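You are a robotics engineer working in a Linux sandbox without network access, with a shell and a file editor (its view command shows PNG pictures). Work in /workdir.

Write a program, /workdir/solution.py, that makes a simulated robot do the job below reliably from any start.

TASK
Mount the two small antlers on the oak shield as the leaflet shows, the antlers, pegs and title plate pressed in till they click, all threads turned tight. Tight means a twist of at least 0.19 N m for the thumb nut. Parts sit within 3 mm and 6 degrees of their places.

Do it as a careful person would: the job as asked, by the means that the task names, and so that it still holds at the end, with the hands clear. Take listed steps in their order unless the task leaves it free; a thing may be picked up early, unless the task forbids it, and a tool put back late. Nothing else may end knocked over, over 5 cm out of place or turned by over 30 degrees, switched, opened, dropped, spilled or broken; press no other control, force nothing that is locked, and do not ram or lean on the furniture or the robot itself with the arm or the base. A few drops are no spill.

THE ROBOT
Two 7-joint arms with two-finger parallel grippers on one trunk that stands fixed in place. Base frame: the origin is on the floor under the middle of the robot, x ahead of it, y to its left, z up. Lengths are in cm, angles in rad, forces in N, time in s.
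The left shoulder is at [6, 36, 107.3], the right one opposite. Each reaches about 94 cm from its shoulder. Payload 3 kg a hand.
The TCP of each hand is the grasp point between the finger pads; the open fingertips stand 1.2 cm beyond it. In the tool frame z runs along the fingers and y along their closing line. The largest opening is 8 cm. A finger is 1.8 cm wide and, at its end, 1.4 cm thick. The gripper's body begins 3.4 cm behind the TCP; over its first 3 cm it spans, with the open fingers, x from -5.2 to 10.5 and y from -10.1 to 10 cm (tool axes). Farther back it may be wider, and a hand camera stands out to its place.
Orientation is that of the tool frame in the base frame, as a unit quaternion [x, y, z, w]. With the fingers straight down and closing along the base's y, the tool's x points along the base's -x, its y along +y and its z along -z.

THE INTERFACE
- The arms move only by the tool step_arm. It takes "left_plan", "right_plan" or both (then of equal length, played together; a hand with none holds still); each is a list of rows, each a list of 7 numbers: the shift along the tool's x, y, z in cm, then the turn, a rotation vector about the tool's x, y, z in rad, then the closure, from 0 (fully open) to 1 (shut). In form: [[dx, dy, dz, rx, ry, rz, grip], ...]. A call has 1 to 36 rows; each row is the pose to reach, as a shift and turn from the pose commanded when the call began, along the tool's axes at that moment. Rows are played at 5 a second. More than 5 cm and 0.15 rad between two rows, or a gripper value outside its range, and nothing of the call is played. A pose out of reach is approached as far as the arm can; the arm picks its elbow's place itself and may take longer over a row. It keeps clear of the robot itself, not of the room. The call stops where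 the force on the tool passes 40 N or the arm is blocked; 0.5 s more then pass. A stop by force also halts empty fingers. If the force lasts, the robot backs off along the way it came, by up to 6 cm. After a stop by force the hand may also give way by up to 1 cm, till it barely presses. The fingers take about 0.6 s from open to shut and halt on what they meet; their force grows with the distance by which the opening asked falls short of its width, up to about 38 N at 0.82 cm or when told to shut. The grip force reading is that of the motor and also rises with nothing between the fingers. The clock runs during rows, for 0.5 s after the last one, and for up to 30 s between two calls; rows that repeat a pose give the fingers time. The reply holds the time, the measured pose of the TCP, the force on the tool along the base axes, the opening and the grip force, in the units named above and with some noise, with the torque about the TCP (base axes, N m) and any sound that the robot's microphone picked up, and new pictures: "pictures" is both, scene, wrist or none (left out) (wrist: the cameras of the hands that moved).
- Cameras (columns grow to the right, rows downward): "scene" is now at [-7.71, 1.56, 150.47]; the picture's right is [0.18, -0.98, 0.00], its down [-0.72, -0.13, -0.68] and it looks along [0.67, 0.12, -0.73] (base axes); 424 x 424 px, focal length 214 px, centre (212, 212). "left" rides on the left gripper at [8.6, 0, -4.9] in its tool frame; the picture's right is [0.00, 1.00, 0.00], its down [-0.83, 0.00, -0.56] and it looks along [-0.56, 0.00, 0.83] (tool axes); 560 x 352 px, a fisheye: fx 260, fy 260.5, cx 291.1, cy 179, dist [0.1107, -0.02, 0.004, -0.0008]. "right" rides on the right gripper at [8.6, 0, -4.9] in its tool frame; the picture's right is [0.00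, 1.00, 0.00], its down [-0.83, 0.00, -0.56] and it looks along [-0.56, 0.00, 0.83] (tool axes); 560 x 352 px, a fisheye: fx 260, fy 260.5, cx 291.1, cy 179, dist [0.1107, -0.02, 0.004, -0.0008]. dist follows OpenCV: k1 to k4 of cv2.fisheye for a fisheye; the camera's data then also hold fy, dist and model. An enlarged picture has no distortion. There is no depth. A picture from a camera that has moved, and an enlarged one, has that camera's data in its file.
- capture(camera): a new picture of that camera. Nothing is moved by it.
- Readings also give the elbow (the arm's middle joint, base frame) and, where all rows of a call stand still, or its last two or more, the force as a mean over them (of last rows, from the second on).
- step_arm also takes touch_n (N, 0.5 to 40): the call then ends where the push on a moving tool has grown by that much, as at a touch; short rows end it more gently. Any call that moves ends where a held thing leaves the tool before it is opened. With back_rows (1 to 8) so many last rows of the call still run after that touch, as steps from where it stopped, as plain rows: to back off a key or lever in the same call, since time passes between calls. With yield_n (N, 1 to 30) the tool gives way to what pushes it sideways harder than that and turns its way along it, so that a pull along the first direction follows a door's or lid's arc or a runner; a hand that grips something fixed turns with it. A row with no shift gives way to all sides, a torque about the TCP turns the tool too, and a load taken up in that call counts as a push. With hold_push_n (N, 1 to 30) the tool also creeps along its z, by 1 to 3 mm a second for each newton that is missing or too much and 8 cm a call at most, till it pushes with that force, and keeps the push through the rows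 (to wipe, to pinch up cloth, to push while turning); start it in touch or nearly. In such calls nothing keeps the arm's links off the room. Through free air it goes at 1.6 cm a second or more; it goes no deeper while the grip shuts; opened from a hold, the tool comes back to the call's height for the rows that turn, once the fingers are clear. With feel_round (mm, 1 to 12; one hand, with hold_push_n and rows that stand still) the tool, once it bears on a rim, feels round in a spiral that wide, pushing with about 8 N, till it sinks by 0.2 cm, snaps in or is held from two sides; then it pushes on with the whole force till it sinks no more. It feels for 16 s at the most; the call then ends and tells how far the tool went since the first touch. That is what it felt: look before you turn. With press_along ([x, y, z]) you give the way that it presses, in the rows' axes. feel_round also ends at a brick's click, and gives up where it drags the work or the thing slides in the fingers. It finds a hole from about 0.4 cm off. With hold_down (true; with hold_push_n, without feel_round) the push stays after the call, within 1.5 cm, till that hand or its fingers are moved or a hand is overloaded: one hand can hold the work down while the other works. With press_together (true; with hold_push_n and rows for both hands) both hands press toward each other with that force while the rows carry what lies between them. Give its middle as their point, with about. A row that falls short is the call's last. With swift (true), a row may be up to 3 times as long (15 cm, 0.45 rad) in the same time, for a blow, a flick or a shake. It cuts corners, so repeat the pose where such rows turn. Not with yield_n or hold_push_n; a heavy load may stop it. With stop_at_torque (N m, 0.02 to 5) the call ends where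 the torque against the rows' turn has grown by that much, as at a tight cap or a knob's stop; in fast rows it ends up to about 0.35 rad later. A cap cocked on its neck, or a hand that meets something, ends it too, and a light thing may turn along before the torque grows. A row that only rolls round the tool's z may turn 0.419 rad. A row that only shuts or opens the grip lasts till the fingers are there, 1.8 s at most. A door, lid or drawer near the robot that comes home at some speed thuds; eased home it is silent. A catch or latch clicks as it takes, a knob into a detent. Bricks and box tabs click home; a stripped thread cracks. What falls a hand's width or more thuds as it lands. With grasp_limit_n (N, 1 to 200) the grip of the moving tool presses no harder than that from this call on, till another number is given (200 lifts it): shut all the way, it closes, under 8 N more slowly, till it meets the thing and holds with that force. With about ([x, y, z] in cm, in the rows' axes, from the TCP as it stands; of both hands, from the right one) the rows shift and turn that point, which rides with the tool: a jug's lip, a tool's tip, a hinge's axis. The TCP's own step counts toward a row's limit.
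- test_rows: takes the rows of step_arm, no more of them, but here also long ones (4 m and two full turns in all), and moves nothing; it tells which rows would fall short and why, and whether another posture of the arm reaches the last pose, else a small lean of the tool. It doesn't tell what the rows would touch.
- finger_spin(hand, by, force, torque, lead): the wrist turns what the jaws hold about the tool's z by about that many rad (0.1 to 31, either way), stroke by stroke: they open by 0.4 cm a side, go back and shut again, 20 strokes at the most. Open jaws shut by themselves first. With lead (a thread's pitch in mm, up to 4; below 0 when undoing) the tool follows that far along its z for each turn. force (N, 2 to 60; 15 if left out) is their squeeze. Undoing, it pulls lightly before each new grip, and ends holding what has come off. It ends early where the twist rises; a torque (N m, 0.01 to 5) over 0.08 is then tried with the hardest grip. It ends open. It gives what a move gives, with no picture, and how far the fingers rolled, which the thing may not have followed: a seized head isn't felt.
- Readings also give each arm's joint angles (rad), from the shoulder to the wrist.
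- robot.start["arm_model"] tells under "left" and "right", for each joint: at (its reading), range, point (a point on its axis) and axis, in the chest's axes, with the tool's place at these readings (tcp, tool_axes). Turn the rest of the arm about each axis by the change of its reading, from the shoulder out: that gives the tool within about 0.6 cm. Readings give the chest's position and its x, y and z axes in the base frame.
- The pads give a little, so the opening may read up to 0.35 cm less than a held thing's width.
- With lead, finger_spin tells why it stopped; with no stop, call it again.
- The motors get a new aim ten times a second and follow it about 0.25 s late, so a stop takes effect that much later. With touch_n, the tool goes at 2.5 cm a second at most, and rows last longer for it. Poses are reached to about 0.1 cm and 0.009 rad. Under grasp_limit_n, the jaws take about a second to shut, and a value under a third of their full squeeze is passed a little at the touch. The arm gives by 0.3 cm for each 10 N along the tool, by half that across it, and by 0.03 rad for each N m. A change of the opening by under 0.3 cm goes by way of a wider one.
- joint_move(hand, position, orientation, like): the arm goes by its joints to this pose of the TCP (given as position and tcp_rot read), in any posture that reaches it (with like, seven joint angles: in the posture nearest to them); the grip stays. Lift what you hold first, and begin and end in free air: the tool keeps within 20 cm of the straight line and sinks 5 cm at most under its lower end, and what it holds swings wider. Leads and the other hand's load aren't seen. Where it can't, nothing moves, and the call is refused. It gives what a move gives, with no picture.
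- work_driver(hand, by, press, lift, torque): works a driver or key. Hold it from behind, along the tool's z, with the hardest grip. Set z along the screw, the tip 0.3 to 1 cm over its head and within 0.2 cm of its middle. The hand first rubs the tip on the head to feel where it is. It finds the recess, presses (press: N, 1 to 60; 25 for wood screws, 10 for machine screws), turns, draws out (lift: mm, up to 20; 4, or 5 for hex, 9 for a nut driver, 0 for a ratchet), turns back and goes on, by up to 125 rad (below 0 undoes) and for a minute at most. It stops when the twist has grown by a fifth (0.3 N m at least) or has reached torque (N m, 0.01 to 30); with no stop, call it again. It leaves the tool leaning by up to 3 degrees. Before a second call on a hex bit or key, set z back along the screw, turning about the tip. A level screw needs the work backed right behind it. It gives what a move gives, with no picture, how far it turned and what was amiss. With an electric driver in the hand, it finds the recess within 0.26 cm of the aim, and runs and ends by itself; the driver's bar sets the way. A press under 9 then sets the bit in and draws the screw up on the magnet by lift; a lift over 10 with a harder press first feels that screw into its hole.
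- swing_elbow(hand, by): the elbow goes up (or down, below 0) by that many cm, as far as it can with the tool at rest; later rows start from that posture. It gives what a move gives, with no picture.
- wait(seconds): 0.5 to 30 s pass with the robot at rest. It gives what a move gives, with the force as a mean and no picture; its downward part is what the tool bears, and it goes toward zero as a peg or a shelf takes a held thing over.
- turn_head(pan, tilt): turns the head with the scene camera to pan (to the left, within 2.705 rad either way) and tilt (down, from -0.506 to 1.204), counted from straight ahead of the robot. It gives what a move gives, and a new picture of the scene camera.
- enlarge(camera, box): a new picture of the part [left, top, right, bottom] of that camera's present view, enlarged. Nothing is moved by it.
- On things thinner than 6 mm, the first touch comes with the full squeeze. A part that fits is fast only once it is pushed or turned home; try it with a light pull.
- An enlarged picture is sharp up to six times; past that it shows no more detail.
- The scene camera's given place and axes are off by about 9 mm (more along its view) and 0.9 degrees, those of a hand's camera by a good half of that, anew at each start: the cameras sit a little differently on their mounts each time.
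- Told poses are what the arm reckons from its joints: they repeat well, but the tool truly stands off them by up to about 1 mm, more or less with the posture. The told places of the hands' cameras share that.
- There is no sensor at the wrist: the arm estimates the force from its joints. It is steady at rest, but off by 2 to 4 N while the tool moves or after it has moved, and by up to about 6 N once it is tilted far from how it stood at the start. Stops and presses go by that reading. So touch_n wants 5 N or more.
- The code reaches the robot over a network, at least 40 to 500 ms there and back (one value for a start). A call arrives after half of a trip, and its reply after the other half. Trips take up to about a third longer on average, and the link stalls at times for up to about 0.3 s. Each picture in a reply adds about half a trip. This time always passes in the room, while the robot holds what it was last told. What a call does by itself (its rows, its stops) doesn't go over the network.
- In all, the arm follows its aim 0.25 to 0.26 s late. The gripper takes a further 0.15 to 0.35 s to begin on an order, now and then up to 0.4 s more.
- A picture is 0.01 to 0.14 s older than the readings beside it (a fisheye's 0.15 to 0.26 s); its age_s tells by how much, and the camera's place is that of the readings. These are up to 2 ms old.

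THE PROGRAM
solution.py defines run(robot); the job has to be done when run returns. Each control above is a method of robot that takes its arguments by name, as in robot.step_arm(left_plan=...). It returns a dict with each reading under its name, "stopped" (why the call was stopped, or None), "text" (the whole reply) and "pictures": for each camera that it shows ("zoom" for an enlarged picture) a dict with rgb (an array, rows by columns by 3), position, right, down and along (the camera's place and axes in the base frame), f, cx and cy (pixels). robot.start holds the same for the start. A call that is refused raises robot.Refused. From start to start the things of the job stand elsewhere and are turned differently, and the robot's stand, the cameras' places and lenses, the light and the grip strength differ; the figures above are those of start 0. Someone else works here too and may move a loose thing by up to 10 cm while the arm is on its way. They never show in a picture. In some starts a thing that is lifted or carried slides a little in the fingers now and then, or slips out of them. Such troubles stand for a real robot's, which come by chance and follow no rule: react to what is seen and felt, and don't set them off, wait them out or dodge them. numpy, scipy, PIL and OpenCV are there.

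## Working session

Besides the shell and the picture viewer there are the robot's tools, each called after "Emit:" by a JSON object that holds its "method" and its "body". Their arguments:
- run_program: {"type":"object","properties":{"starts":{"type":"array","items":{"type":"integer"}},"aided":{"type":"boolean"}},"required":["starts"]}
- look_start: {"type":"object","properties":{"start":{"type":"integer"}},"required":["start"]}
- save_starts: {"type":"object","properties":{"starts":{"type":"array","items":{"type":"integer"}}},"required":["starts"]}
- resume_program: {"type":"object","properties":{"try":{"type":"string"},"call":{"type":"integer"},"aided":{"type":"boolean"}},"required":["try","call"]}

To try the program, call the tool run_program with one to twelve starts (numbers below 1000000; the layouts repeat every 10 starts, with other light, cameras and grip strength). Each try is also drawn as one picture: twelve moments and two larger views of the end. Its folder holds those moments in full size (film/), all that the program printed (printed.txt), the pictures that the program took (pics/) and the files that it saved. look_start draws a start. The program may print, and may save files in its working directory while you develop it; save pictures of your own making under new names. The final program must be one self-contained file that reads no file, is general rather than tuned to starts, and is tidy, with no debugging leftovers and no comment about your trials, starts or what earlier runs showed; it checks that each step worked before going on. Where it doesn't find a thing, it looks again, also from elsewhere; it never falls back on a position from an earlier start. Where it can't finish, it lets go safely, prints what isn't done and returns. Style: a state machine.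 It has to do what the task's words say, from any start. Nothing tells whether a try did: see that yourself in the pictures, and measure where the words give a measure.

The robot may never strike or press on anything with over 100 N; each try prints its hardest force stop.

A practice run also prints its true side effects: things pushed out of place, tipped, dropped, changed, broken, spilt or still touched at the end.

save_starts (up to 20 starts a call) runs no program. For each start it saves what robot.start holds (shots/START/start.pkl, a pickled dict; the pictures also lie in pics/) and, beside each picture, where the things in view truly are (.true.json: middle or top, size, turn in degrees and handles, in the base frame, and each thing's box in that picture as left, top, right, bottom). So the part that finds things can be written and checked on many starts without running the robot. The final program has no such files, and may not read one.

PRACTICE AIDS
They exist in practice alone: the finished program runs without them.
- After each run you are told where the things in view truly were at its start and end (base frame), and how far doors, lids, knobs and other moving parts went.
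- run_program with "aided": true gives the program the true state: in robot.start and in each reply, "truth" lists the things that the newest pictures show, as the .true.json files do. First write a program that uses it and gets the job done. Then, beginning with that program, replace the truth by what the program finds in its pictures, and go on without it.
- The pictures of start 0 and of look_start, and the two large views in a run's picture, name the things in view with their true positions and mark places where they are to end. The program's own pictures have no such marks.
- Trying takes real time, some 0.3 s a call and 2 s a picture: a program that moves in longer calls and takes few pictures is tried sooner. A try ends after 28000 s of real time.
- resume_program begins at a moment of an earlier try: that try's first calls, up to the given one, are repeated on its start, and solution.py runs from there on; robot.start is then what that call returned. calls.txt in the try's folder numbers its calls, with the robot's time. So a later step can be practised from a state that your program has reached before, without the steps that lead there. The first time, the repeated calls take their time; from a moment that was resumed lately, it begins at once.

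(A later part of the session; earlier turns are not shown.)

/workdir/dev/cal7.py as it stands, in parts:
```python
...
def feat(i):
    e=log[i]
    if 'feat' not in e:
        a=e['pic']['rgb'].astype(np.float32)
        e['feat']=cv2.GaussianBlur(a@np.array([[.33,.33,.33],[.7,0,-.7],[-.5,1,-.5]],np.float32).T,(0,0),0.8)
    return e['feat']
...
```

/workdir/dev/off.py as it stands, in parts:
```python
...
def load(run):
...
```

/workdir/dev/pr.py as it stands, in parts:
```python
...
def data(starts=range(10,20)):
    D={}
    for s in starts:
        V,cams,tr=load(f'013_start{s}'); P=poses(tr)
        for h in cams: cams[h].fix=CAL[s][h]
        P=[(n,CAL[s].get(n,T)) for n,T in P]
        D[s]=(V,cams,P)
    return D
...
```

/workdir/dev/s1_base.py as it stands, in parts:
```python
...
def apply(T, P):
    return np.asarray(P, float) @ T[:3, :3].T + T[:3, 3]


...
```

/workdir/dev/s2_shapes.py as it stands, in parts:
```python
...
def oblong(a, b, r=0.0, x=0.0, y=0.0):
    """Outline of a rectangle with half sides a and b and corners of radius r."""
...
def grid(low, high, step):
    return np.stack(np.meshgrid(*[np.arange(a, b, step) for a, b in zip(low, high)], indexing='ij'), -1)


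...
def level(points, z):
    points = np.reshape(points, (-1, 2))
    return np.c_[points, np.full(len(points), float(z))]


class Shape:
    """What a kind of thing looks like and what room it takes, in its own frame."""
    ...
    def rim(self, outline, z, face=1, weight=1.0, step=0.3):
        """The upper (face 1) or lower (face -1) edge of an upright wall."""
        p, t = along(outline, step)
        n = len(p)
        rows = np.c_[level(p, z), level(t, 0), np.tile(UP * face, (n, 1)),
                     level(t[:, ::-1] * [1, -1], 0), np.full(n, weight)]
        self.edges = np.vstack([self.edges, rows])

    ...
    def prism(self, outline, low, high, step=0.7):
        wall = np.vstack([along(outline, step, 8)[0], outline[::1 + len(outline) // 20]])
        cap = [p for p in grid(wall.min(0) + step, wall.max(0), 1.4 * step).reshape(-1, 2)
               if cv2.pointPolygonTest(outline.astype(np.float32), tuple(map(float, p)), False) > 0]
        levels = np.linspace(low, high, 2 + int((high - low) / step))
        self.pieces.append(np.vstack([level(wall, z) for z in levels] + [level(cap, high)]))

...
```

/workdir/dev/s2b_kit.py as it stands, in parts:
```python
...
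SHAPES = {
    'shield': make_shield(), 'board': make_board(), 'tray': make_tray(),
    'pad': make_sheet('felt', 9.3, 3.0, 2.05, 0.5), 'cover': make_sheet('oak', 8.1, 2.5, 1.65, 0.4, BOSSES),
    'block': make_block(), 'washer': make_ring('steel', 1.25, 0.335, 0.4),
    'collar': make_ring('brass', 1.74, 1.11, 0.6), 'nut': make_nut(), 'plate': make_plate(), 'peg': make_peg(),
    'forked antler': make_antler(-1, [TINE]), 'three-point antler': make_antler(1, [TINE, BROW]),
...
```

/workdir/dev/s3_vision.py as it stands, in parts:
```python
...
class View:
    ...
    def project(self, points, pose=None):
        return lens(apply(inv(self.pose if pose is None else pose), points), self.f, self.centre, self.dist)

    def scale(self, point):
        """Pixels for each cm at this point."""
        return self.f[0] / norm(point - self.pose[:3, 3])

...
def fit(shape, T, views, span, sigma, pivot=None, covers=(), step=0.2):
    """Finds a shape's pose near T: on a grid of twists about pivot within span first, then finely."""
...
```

View /workdir/pics/a.png

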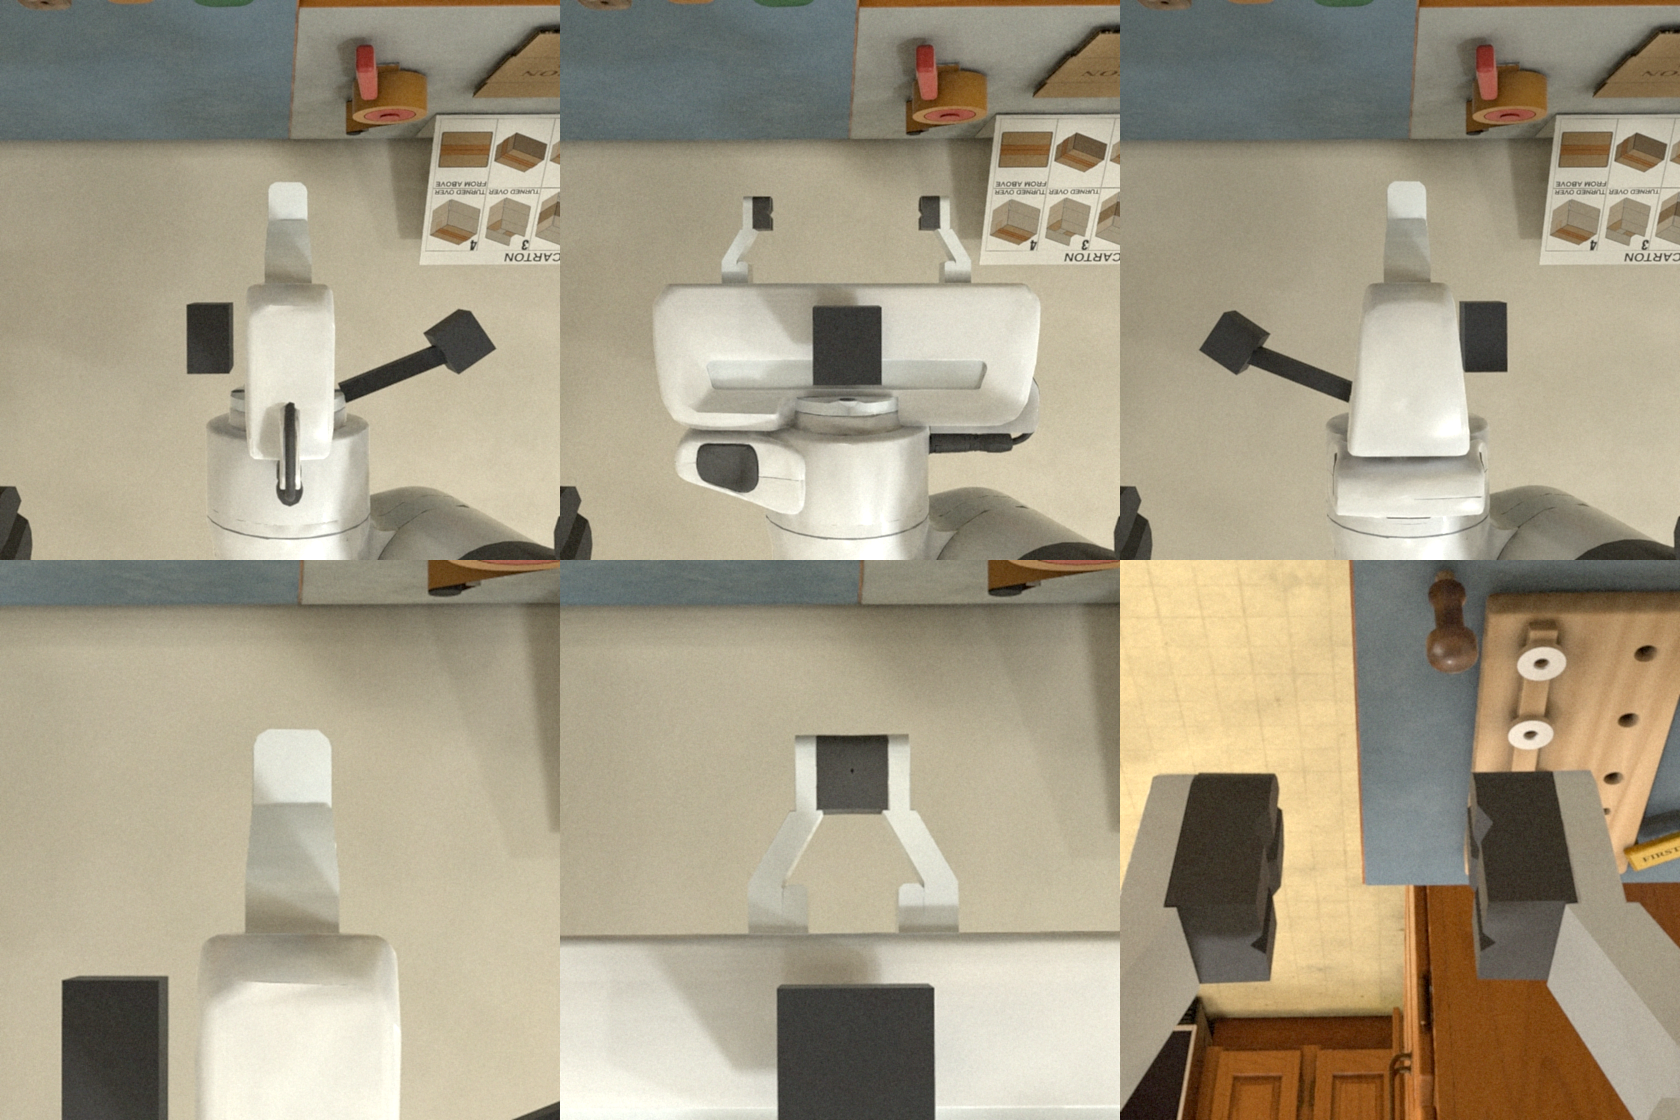

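```bash
cd /workdir; grep -h -A2 -E "spin" runs/009_start0/printed.txt runs/010_start0/printed.txt | cut -c1-520 | head -50; grep -h heard runs/*/printed.txt | cut -c1-400; sed -n 1,40p dev/e7.py; grep -n spin dev/e6.py
cd dev; cat > t2.py <<'EOF'
from pr import *
D=data()
acc=[];tests=[]
def patch(v,T,step=.05):
    g=level(grid((-1+step/2,-3.3+step/2),(1,3.3),step)[::-1,:,::-1],1.7); uv=v.project(apply(T,g)).astype(np.float32)
    a=cv2.remap(v.feat[...,0],uv[:,:1],uv[:,1:],cv2.INTER_LINEAR).reshape(int(round(2/step)),-1); return a/np.percentile(a,75)
sh=Shape('gilt',2); sh.rim(oblong(3.59,1.19),1.7,step=.15); sh.prism(oblong(3.6,1.2),1.2,1.7)
for s,(V,cams,P) in D.items():
    T=[T for n,T in P if n=='plate'][0]; cov=[(SHAPES[n],Q) for n,Q in P if n=='peg']
    for v in V:
        f=fit(sh,T,[v],[.3,.3,0,0,0,.03],[.3,.3,.02,.03,.01,.05],covers=cov)
        if f.seen>.99 and f.match>.85:
            a=patch(v,f.pose); sc=v.scale(T[:3,3]); tests.append((s,sc,a))
            if sc>11.5: acc.append(a)
m=np.mean(acc,0); print(len(acc),len(tests)); pickle.dump((m,tests),open('text.pkl','wb'))
cv2.imwrite('/workdir/pics/a.png',cv2.resize(np.clip(m*220,0,255).astype(np.uint8),None,fx=6,fy=6))
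EOF
python3 t2.py
```

```text
63 spin t 257.8 [64.25 20.68 81.72] w 3.74 gf 0.0 F [ 0.25 -3.32 -2.12] T [0.32, 0.08, -0.04] fingers rolled: 19.897 | strokes: 7
     truth oak shield [70.0, 26.6, 77.5] 87.0 0 [74.0, 81.0]
     truth walnut block [64.5, 26.9, 78.2] -93.0 0 [76.5, 80.0]
--
65 spin t 321.6 [63.81 20.75 81.56] w 3.74 gf 0.0 F [ 0.38 -0.79 -1.87] T [0.04, -0.03, 0.01] fingers rolled: 15.708 | strokes: 6
     truth oak shield [69.7, 26.4, 77.5] 85.0 0 [74.0, 81.0]
     truth walnut block [64.3, 26.9, 78.2] -95.0 0 [76.5, 80.0]
--
67 spin t 375.1 [63.6  20.71 81.58] w 3.67 gf 0.1 F [ 1.57 -3.31 -1.95] T [0.31, 0.14, -0.15] fingers rolled: 7.121 | strokes: 6 | stopped: the twist at the wrist rose to the torque asked for
     truth oak shield [69.6, 26.4, 77.5] 84.0 0 [74.0, 81.0]
     truth walnut block [64.1, 26.9, 78.2] -96.0 0 [76.5, 80.0]
--
102 spin t 497.0 [64.69 33.21 81.66] w 3.63 gf 0.0 F [ 3.33 -2.17 -0.76] T [0.18, 0.31, 0.04] fingers rolled: 19.722 | strokes: 7
     truth oak shield [69.5, 26.4, 77.5] 84.0 0 [74.0, 81.0]
     truth walnut block [64.1, 27.0, 78.2] -96.0 0 [76.5, 80.0]
--
104 spin t 561.0 [64.62 33.15 81.32] w 3.74 gf 0.0 F [ 1.53 -2.71 -1.99] T [0.27, 0.19, -0.1] fingers rolled: 15.708 | strokes: 6
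     truth oak shield [69.5, 26.5, 77.5] 85.0 0 [74.0, 81.0]
     truth walnut block [64.0, 27.0, 78.2] -95.0 0 [76.5, 80.0]
--
106 spin t 588.6 [64.57 33.14 81.28] w 3.78 gf 0.2 F [ 0.67 -1.25  0.64] T [0.0, 0.21, -0.06] fingers rolled: 2.426 | strokes: 3 | stopped: the twist at the wrist rose to the torque asked for
     truth oak shield [69.5, 26.5, 77.5] 85.0 0 [74.0, 81.0]
     truth walnut block [64.0, 27.0, 78.2] -95.0 0 [76.5, 80.0]
--
2 spin 0.25 t 617.5 [64.54 33.03 81.57] w 3.71 gf 0.0 F [-0.15 -2.52  0.09] T [0.19, 0.06, -0.07] fingers rolled: 1.292 | strokes: 3 | stopped: the twist at the wrist rose to the torque asked for
     truth oak shield [69.4, 26.4, 77.5] 85.0 0 [74.0, 81.0]
     truth walnut block [64.0, 27.0, 78.2] -95.0 0 [76.5, 80.0]
--
4 spin 0.32 t 637.8 [64.51 33.13 81.58] w 3.74 gf 0.0 F [ 0.45 -3.46  1.28] T [0.35, 0.16, -0.16] fingers rolled: 3.002 | strokes: 3
     truth oak shield [69.4, 26.5, 77.5] 85.0 0 [74.0, 81.0]
     truth walnut block [63.9, 27.0, 78.2] -95.0 0 [76.5, 80.0]
--
6 spin 0.40 t 657.9 [64.47 33.23 81.6 ] w 3.86 gf 0.1 F [ 1.   -2.41 -0.59] T [0.07, 0.06, -0.05] fingers rolled: 3.002 | strokes: 3
     truth oak shield [69.4, 26.5, 77.5] 85.0 0 [74.0, 81.0]
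     truth walnut block [63.9, 27.0, 78.2] -95.0 0 [76.5, 80.0]
--
8 spin 0.50 t 684.3 [64.48 33.14 81.64] w 3.74 gf 0.0 F [ 0.02 -2.09 -1.62] T [0.32, 0.08, -0.02] fingers rolled: 3.002 | strokes: 3
     truth oak shield [69.4, 26.5, 77.5] 85.0 0 [74.0, 81.0]
     truth walnut block [63.9, 27.0, 78.2] -95.0 0 [76.5, 80.0]
--
10 spin 0.65 t 702.7 [64.44 33.23 81.7 ] w 3.86 gf 0.1 F [-0.02 -1.29 -0.93] T [0.15, 0.1, -0.06] fingers rolled: 3.002 | strokes: 2
     truth oak shield [69.4, 26.5, 77.5] 85.0 0 [74.0, 81.0]
     truth walnut block [63.9, 27.0, 78.2] -95.0 0 [76.5, 80.0]
--
12 spin 0.85 t 728.5 [64.53 33.21 81.8 ] w 3.67 gf 0.0 F [-0.28 -2.52 -2.29] T [0.24, 0.15, -0.04] fingers rolled: 3.002 | strokes: 3
     truth oak shield [69.4, 26.6, 77.5] 85.0 0 [74.0, 81.0]
     truth walnut block [63.9, 27.1, 78.2] -95.0 0 [76.5, 80.0]
--
14 spin 1.20 t 755.5 [64.53 33.26 81.84] w 3.82 gf 0.1 F [-0.36 -3.26  0.07] T [0.34, 0.04, 0.03] fingers rolled: 3.002 | strokes: 3
     truth oak shield [69.4, 26.6, 77.5] 85.0 0 [74.0, 81.0]
107 press 15 t 784.5 [74.33 32.1  79.68] w 2.22 gf 38.1 F [-3.62 -1.66 12.83] T [0.11, 0.31, 0.02] heard: snap
def body(R,L,Q):
    L.grip=1-3.8/8
    for tq in (0.25,0.32,0.4,0.5,0.65,0.85,1.2):
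        r=L.read(R.finger_spin(hand='left',by=3,force=20,torque=tq,lead=1.0)); say('spin %.2f'%tq,L)
        L.look(); show(R,'nut','shield')
        if 'crack' in r['text']: break
    print(r['text'])
30:            r=L.read(R.finger_spin(hand='left',by=25,force=20,torque=0.25,lead=1.0)); say('spin',L)
8 70
```

View /workdir/pics/a.png

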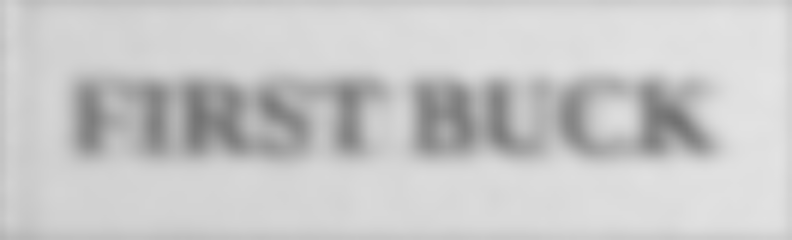

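```bash
cd /workdir/dev; cat > t3.py <<'EOF'
import pickle,numpy as np,cv2
m,tests=pickle.load(open('text.pkl','rb'))
def small(a): return cv2.resize(a[11:29,9:123],(57,6),interpolation=cv2.INTER_AREA)
t=small(m); t=np.clip((np.percentile(t,95)-t)/(np.percentile(t,95)-t.min()),0,1)
ch=' .:+#'; q=np.clip((t*5).astype(int),0,4)
for r in q: print("    '"+''.join(ch[i] for i in r)+"',")
def ncc(a,b): return np.corrcoef(a.ravel(),b.ravel())[0,1]
odd=q-q[::-1,::-1]
out=[]
for s,sc,a in tests:
    b=-small(a); out.append((round(sc,1),round(ncc(b-b[::-1,::-1],odd),2),round(ncc(b,q),2)))
print(sorted(out))
EOF
python3 t3.py | sed 's/np.float64//g; s/[()]//g'
```

```text
    '  .......  ...    ..   ....                              ',
    ' .++:::+#+:#++++:++::::+#+:. .+++#::++..:.:+:...:++::.   ',
    ' .##:..+#::##+#+:+#+:..:#:.   +#+#+:#+....+#:   .###+.   ',
    ' .##:..+#::####+.::++:.:#:    +#:+#:##:...+#:   .####+.  ',
    ' .++...:+::++:++:::::..:+:.  .:+:++.:++::..::::.:++::+:  ',
    '                  ..                                     ',
[3.7, 0.51, 0.56, 4.0, 0.15, 0.61, 4.0, 0.27, 0.45, 4.0, 0.29, 0.61, 4.1, 0.44, 0.68, 4.3, 0.44, 0.61, 4.4, 0.24, 0.61, 4.4, 0.48, 0.68, 4.5, -0.15, 0.31, 4.6, 0.33, 0.49, 4.7, 0.44, 0.73, 4.8, 0.43, 0.6, 4.9, 0.17, 0.53, 5.0, 0.33, 0.7, 5.2, 0.26, 0.59, 5.3, 0.59, 0.75, 5.4, 0.26, 0.66, 5.4, 0.45, 0.58, 5.5, 0.08, 0.5, 5.6, 0.33, 0.71, 5.6, 0.58, 0.69, 5.7, 0.37, 0.75, 5.9, 0.64, 0.78, 5.9, 0.67, 0.8, 6.0, -0.1, 0.45, 6.0, 0.49, 0.73, 6.1, 0.22, 0.6, 6.1, 0.59, 0.81, 6.2, 0.4, 0.74, 6.3, 0.41, 0.61, 6.3, 0.54, 0.79, 6.3, 0.67, 0.83, 6.4, 0.7, 0.84, 6.6, 0.61, 0.76, 6.6, 0.63, 0.78, 6.7, 0.7, 0.84, 6.7, 0.73, 0.86, 6.9, 0.53, 0.73, 7.1, 0.65, 0.82, 7.1, 0.68, 0.85, 7.3, 0.67, 0.83, 7.4, 0.44, 0.8, 7.4, 0.53, 0.66, 7.4, 0.62, 0.83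, 7.5, 0.65, 0.82, 7.6, 0.65, 0.82, 7.6, 0.65, 0.83, 7.6, 0.67, 0.85, 7.8, 0.5, 0.73, 7.8, 0.59, 0.84, 9.6, 0.85, 0.93, 9.7, 0.04, 0.48, 9.8, 0.35, 0.62, 9.9, 0.46, 0.74, 10.2, 0.65, 0.75, 10.5, 0.13, 0.6, 10.5, 0.53, 0.67, 10.9, 0.75, 0.88, 11.1, 0.52, 0.64, 11.1, 0.74, 0.9, 11.1, 0.77, 0.91, 11.3, 0.87, 0.93, 12.0, 0.63, 0.85, 12.2, 0.9, 0.95, 12.6, 0.76, 0.9, 13.3, 0.78, 0.89, 13.6, -0.08, 0.43, 13.7, 0.82, 0.84, 14.4, 0.82, 0.89, 14.5, 0.83, 0.85]
```

```bash
cd /workdir; ls; ls dev; cat dev/mk.sh; cat dev/s1_base.py dev/s2_shapes.py
```

```text
dev
pics
runs
shots
solution.py
start0
tab.py
ba1.py
c1.py
c2.py
c3.py
c4.py
cal13.pkl
cal7.pkl
cal7.py
cal7b.py
cal7c.py
col.pkl
e1.py
e10.py
e11.py
e2.py
e3.py
e4.py
e5.py
e6.py
e7.py
e8.py
e9.py
lib0.py
lm.py
m1.py
m2.py
m3.py
m4.py
m5.py
m6.py
m7.py
m8.py
mk.sh
mont.py
off.py
p1.py
p2.py
p3.py
p4.py
p5.py
pr.py
s1_base.py
s2_shapes.py
s2b_kit.py
s3_vision.py
s3b_scan.py
s4_arm.py
t1.py
t2.py
t3.py
ten.pkl
text.pkl
xlib.py
#!/bin/bash
# mk.sh exp : experiment build
cd /workdir; cat $(ls dev/s[1-4]*_*.py | LC_ALL=C sort) dev/xlib.py dev/$1.py > solution.py; python3 -c "import ast;ast.parse(open('solution.py').read())"
from functools import cached_property

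import numpy as np
import cv2
from numpy.linalg import norm
from scipy.interpolate import CubicSpline
from scipy.ndimage import distance_transform_edt, maximum_filter
from scipy.optimize import least_squares
from scipy.spatial import ConvexHull
from scipy.spatial.transform import Rotation

# ---------------------------------------------------------------- geometry

UP = np.array([0.0, 0.0, 1.0])
DOWN = np.diag([-1.0, 1.0, -1.0])


def unit(v):
    v = np.asarray(v, float)
    return v / np.maximum(norm(v, axis=-1, keepdims=True), 1e-12)


def rot(x=0.0, y=0.0, z=0.0):
    return cv2.Rodrigues(np.array([x, y, z], float))[0]


def rotvec(R):
    return Rotation.from_matrix(R).as_rotvec()


def frame(p=(0, 0, 0), R=np.eye(3)):
    T = np.eye(4)
    T[:3, :3], T[:3, 3] = R, p
    return T


def flat(x, y, z, yaw=0.0):
    return frame((x, y, z), rot(z=yaw))


def twist(v):
    return frame(v[:3], rot(*v[3:]))


def inv(T):
    return frame(-T[:3, :3].T @ T[:3, 3], T[:3, :3].T)


def apply(T, P):
    return np.asarray(P, float) @ T[:3, :3].T + T[:3, 3]


def shifted(T, d):
    return frame(T[:3, 3] + np.asarray(d, float), T[:3, :3])


def yaw_of(T):
    return float(np.arctan2(T[1, 0], T[0, 0]))


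def tilt_of(T):
    return float(np.arccos(np.clip(T[2, 2], -1, 1)))


def wrap(a):
    return (a + np.pi) % (2 * np.pi) - np.pi


def swing(a, b):
    """The smallest rotation that takes direction a to direction b."""
    axis = np.cross(a, b)
    return rot(*(unit(axis) * np.arctan2(norm(axis), np.dot(a, b))))


def gap(A, B):
    """Distance and angle between two poses."""
    return norm(A[:3, 3] - B[:3, 3]), norm(rotvec(A[:3, :3].T @ B[:3, :3]))


# ---------------------------------------------------------------- shapes

def circle(r, x=0.0, y=0.0, n=32):
    a = np.arange(n) * 2 * np.pi / n
    return np.c_[x + r * np.cos(a), y + r * np.sin(a)]


def oblong(a, b, r=0.0, x=0.0, y=0.0):
    """Outline of a rectangle with half sides a and b and corners of radius r."""
    points = []
    for k, (sx, sy) in enumerate([(1, 1), (-1, 1), (-1, -1), (1, -1)]):
        for t in (np.linspace(0, 1, 7) if r else [0.5]):
            angle = (k + t) * np.pi / 2
            points.append((x + sx * (a - r) + r * np.cos(angle), y + sy * (b - r) + r * np.sin(angle)))
    return np.array(points)


def along(outline, step, least=20):
    """Evenly spread points on a closed outline, and the directions there."""
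    a = np.asarray(outline, float)
    d = np.roll(a, -1, 0) - a
    length = norm(d, axis=1)
    ends = np.cumsum(length)
    n = max(least, int(ends[-1] / step))
    s = (np.arange(n) + 0.5) * ends[-1] / n
    k = np.searchsorted(ends, s)
    return a[k] + d[k] * (1 - (ends[k] - s) / length[k])[:, None], unit(d[k])


def grid(low, high, step):
    return np.stack(np.meshgrid(*[np.arange(a, b, step) for a, b in zip(low, high)], indexing='ij'), -1)


def spread(rows, n):
    """At most n of the rows, evenly taken."""
    return rows if len(rows) <= n else rows[(np.arange(n) * 0.618034 % 1 * len(rows)).astype(int)]


def level(points, z):
    points = np.reshape(points, (-1, 2))
    return np.c_[points, np.full(len(points), float(z))]


class Shape:
    """What a kind of thing looks like and what room it takes, in its own frame."""

    def __init__(self, colour=None, turns=1):
        self.colour = colour
        self.turns = turns                  # how many turns about its z look alike; 0 if it is round
        self.edges = np.zeros((0, 13))      # point, tangent, both faces' normals, weight
        self.rings = np.zeros((0, 9))       # middle, axis, radius, slope, weight
        self.balls = np.zeros((0, 4))       # solid spheres, which hide its own edges behind them
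        self.pieces = []                    # surface points of its convex pieces
        self.openings = []                  # outlines of the holes that one sees through
        self.ups = [UP]                     # its directions that can point up when it lies, the usual one first

    @cached_property
    def body(self):
        return np.vstack(self.pieces)

    @cached_property
    def middle(self):
        return (self.body.min(0) + self.body.max(0)) / 2

    @cached_property
    def radius(self):
        return float(norm(self.body - self.middle, axis=1).max())

    @cached_property
    def hulls(self):
        """The corners and the bounding planes of each piece."""
        hulls = [ConvexHull(piece) for piece in self.pieces]
        return [(h.points[h.vertices], np.unique(h.equations.round(3), axis=0)) for h in hulls]

    def rim(self, outline, z, face=1, weight=1.0, step=0.3):
        """The upper (face 1) or lower (face -1) edge of an upright wall."""
        p, t = along(outline, step)
        n = len(p)
        rows = np.c_[level(p, z), level(t, 0), np.tile(UP * face, (n, 1)),
                     level(t[:, ::-1] * [1, -1], 0), np.full(n, weight)]
        self.edges = np.vstack([self.edges, rows])

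    def hole(self, outline, z, weight=1.0, step=0.15, face=1):
        self.rim(outline[::-1], z, face, weight, step)

    def line(self, a, b, first, second, weight=1.0, n=16):
        a, b = np.array(a, float), np.array(b, float)
        p = a + np.linspace(0.06, 0.94, n)[:, None] * (b - a)
        self.edges = np.vstack([self.edges, np.c_[p, np.tile(np.r_[unit(b - a), first, second, weight], (n, 1))]])

    def prism(self, outline, low, high, step=0.7):
        wall = np.vstack([along(outline, step, 8)[0], outline[::1 + len(outline) // 20]])
        cap = [p for p in grid(wall.min(0) + step, wall.max(0), 1.4 * step).reshape(-1, 2)
               if cv2.pointPolygonTest(outline.astype(np.float32), tuple(map(float, p)), False) > 0]
        levels = np.linspace(low, high, 2 + int((high - low) / step))
        self.pieces.append(np.vstack([level(wall, z) for z in levels] + [level(cap, high)]))

    def lathe(self, profile, x=0.0, y=0.0, weight=1.0, step=0.15):
        """The side of an upright turned shape with a profile of (height, radius)."""
        for (z0, r0), (z1, r1) in zip(profile[:-1], profile[1:]):
            n = int(round((z1 - z0) / step))
            for t in (np.arange(n) + 0.5) / max(n, 1):
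                row = [x, y, z0 + t * (z1 - z0), 0, 0, 1, r0 + t * (r1 - r0), (r1 - r0) / (z1 - z0), weight]
                self.rings = np.vstack([self.rings, row])

    def tube(self, knots, weight=1.0, each=6):
        """A smooth tapering tube through knots of (x, y, z, radius)."""
        spline = CubicSpline(np.arange(len(knots)), np.asarray(knots, float))
        s = np.linspace(0, len(knots) - 1, each * (len(knots) - 1) + 1)
        p, d = spline(s), spline(s, 1)
        speed = norm(d[:, :3], axis=1)
        self.rings = np.vstack([self.rings, np.c_[p[:, :3], unit(d[:, :3]), p[:, 3], d[:, 3] / speed,
                                                  np.full(len(s), weight)]])
        self.balls = np.vstack([self.balls, p])
        for k in range(0, len(s) - 1, each):
            self.pieces.append(np.vstack([q[:3] + q[3] * level(circle(1, n=8), 0) @ swing(UP, unit(t[:3])).T
                                          for q, t in zip(p[k:k + each + 1:2], d[k::2])]))

    def contour(self, eye):
        """Points and tangents of the edges seen from eye, with weights that are 0 where hidden."""
        e, r = self.edges, self.rings
        view = unit(eye - e[:, :3])
        seen = np.maximum((view * e[:, 6:9]).sum(1), (view * e[:, 9:12]).sum(1)) > 0.06
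        points, tangents, weights = [e[:, :3]], [e[:, 3:6]], [e[:, 12] * seen]
        w = eye - r[:, :3]
        height = (w * r[:, 3:6]).sum(1)
        across = w - height[:, None] * r[:, 3:6]
        cos = (r[:, 6] + r[:, 7] * height) / np.maximum(norm(across, axis=1), 1e-6)
        seen, cos = np.abs(cos) < 0.97, np.clip(cos, -1, 1)[:, None]
        u = unit(across)
        for side in (-1, 1):
            out = cos * u + side * np.sqrt(1 - cos ** 2) * np.cross(r[:, 3:6], u)
            p = r[:, :3] + r[:, 6:7] * out
            points.append(p)
            tangents.append(unit(np.cross(out - r[:, 7:8] * r[:, 3:6], eye - p)))
            weights.append(r[:, 8] * seen)
        points, tangents, weights = np.vstack(points), np.vstack(tangents), np.concatenate(weights)
        if len(self.balls):
            to = self.balls[:, :3] - eye
            rays = points - eye
            far = norm(rays, axis=1, keepdims=True)
            depth = (rays / far) @ to.T
            miss = (to ** 2).sum(1) - depth ** 2 + np.maximum(depth - far, 0) ** 2
            weights = weights * ~(miss < (0.9 * self.balls[:, 3]) ** 2).any(1)
        return points, tangents, weights

    def pierce(self, points, rays, margin=0.0):
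        """The shares of their lengths at which rays from the points enter and leave it; 1 and 0 if they miss."""
        first, last = np.ones(len(points)), np.zeros(len(points))
        t = np.clip(((self.middle - points) * rays).sum(1) / (rays ** 2).sum(1), 0, 1)
        near = np.flatnonzero(norm(points + t[:, None] * rays - self.middle, axis=1) < self.radius + margin)
        for _, planes in self.hulls if len(near) else ():
            rate = rays[near] @ planes[:, :3].T + 1e-9
            cut = (margin - planes[:, 3] - points[near] @ planes[:, :3].T) / rate
            enter, leave = np.where(rate < 0, cut, 0).max(1), np.where(rate > 0, cut, 1).min(1)
            hit = enter < leave
            first[near[hit]] = np.minimum(first[near[hit]], enter[hit])
            last[near[hit]] = np.maximum(last[near[hit]], leave[hit])
        return first, last

    def hides(self, T, points, eye, margin):
        """Which of the points it hides from eye when it stands at T."""
        first, last = self.pierce(apply(inv(T), points), (eye - points) @ T[:3, :3], margin)
        return first < last

    def heights(self, T, xy, margin=0.0):
        """The heights of its underside and its top over places xy; high and low where it is not."""
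        low, tall = -20.0, 200.0
        first, last = self.pierce(apply(inv(T), level(xy, low)), np.tile(tall * T[2, :3], (len(xy), 1)), margin)
        return low + tall * first, low + tall * last

    def alike(self, T):
        """The poses that look the same as T."""
        n = self.turns or 24
        return [T @ flat(0, 0, 0, 2 * np.pi * k / n) for k in range(n)]

    def apart(self, A, B):
        """How far its points lie apart between two poses, as far as one can tell."""
        points = spread(self.body, 12)
        return min(norm(apply(A, points) - apply(T, points), axis=1).max() for T in self.alike(B))

    def resting(self, up):
        """Its pose on a support at height 0 when its own direction up points upward."""
        R = swing(unit(up), UP) if up[2] > -0.999 else DOWN
        return frame((0, 0, -(self.body @ R[2]).min()), R)

    def stencil(self, T):
        """Points on its top with the height of its underside there, and points just beside it."""
        body = apply(T, self.body)
        low, high = body.min(0)[:2] - 1.3, body.max(0)[:2] + 1.3
        xy = grid(low, high, 0.15)
        under, top = (h.reshape(xy.shape[:2]) for h in self.heights(T, xy.reshape(-1, 2)))
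        mask = top > under
        for outline in self.openings if T[2, 2] ** 2 > 0.9 else ():
            outline = apply(T, outline)[:, :2]
            mask &= norm(xy - outline.mean(0), axis=2) > norm(outline[0] - outline.mean(0))
        away, nearest = distance_transform_edt(~mask, 0.15, return_indices=True)
        inner = np.dstack([xy, top, under])[distance_transform_edt(mask, 0.15) > 0.25]
        outer = np.dstack([xy, maximum_filter(top, 5)[tuple(nearest)]])[(away > 0.45) & (away < 0.8)]
        return spread(inner, 70), spread(outer, 50)
```

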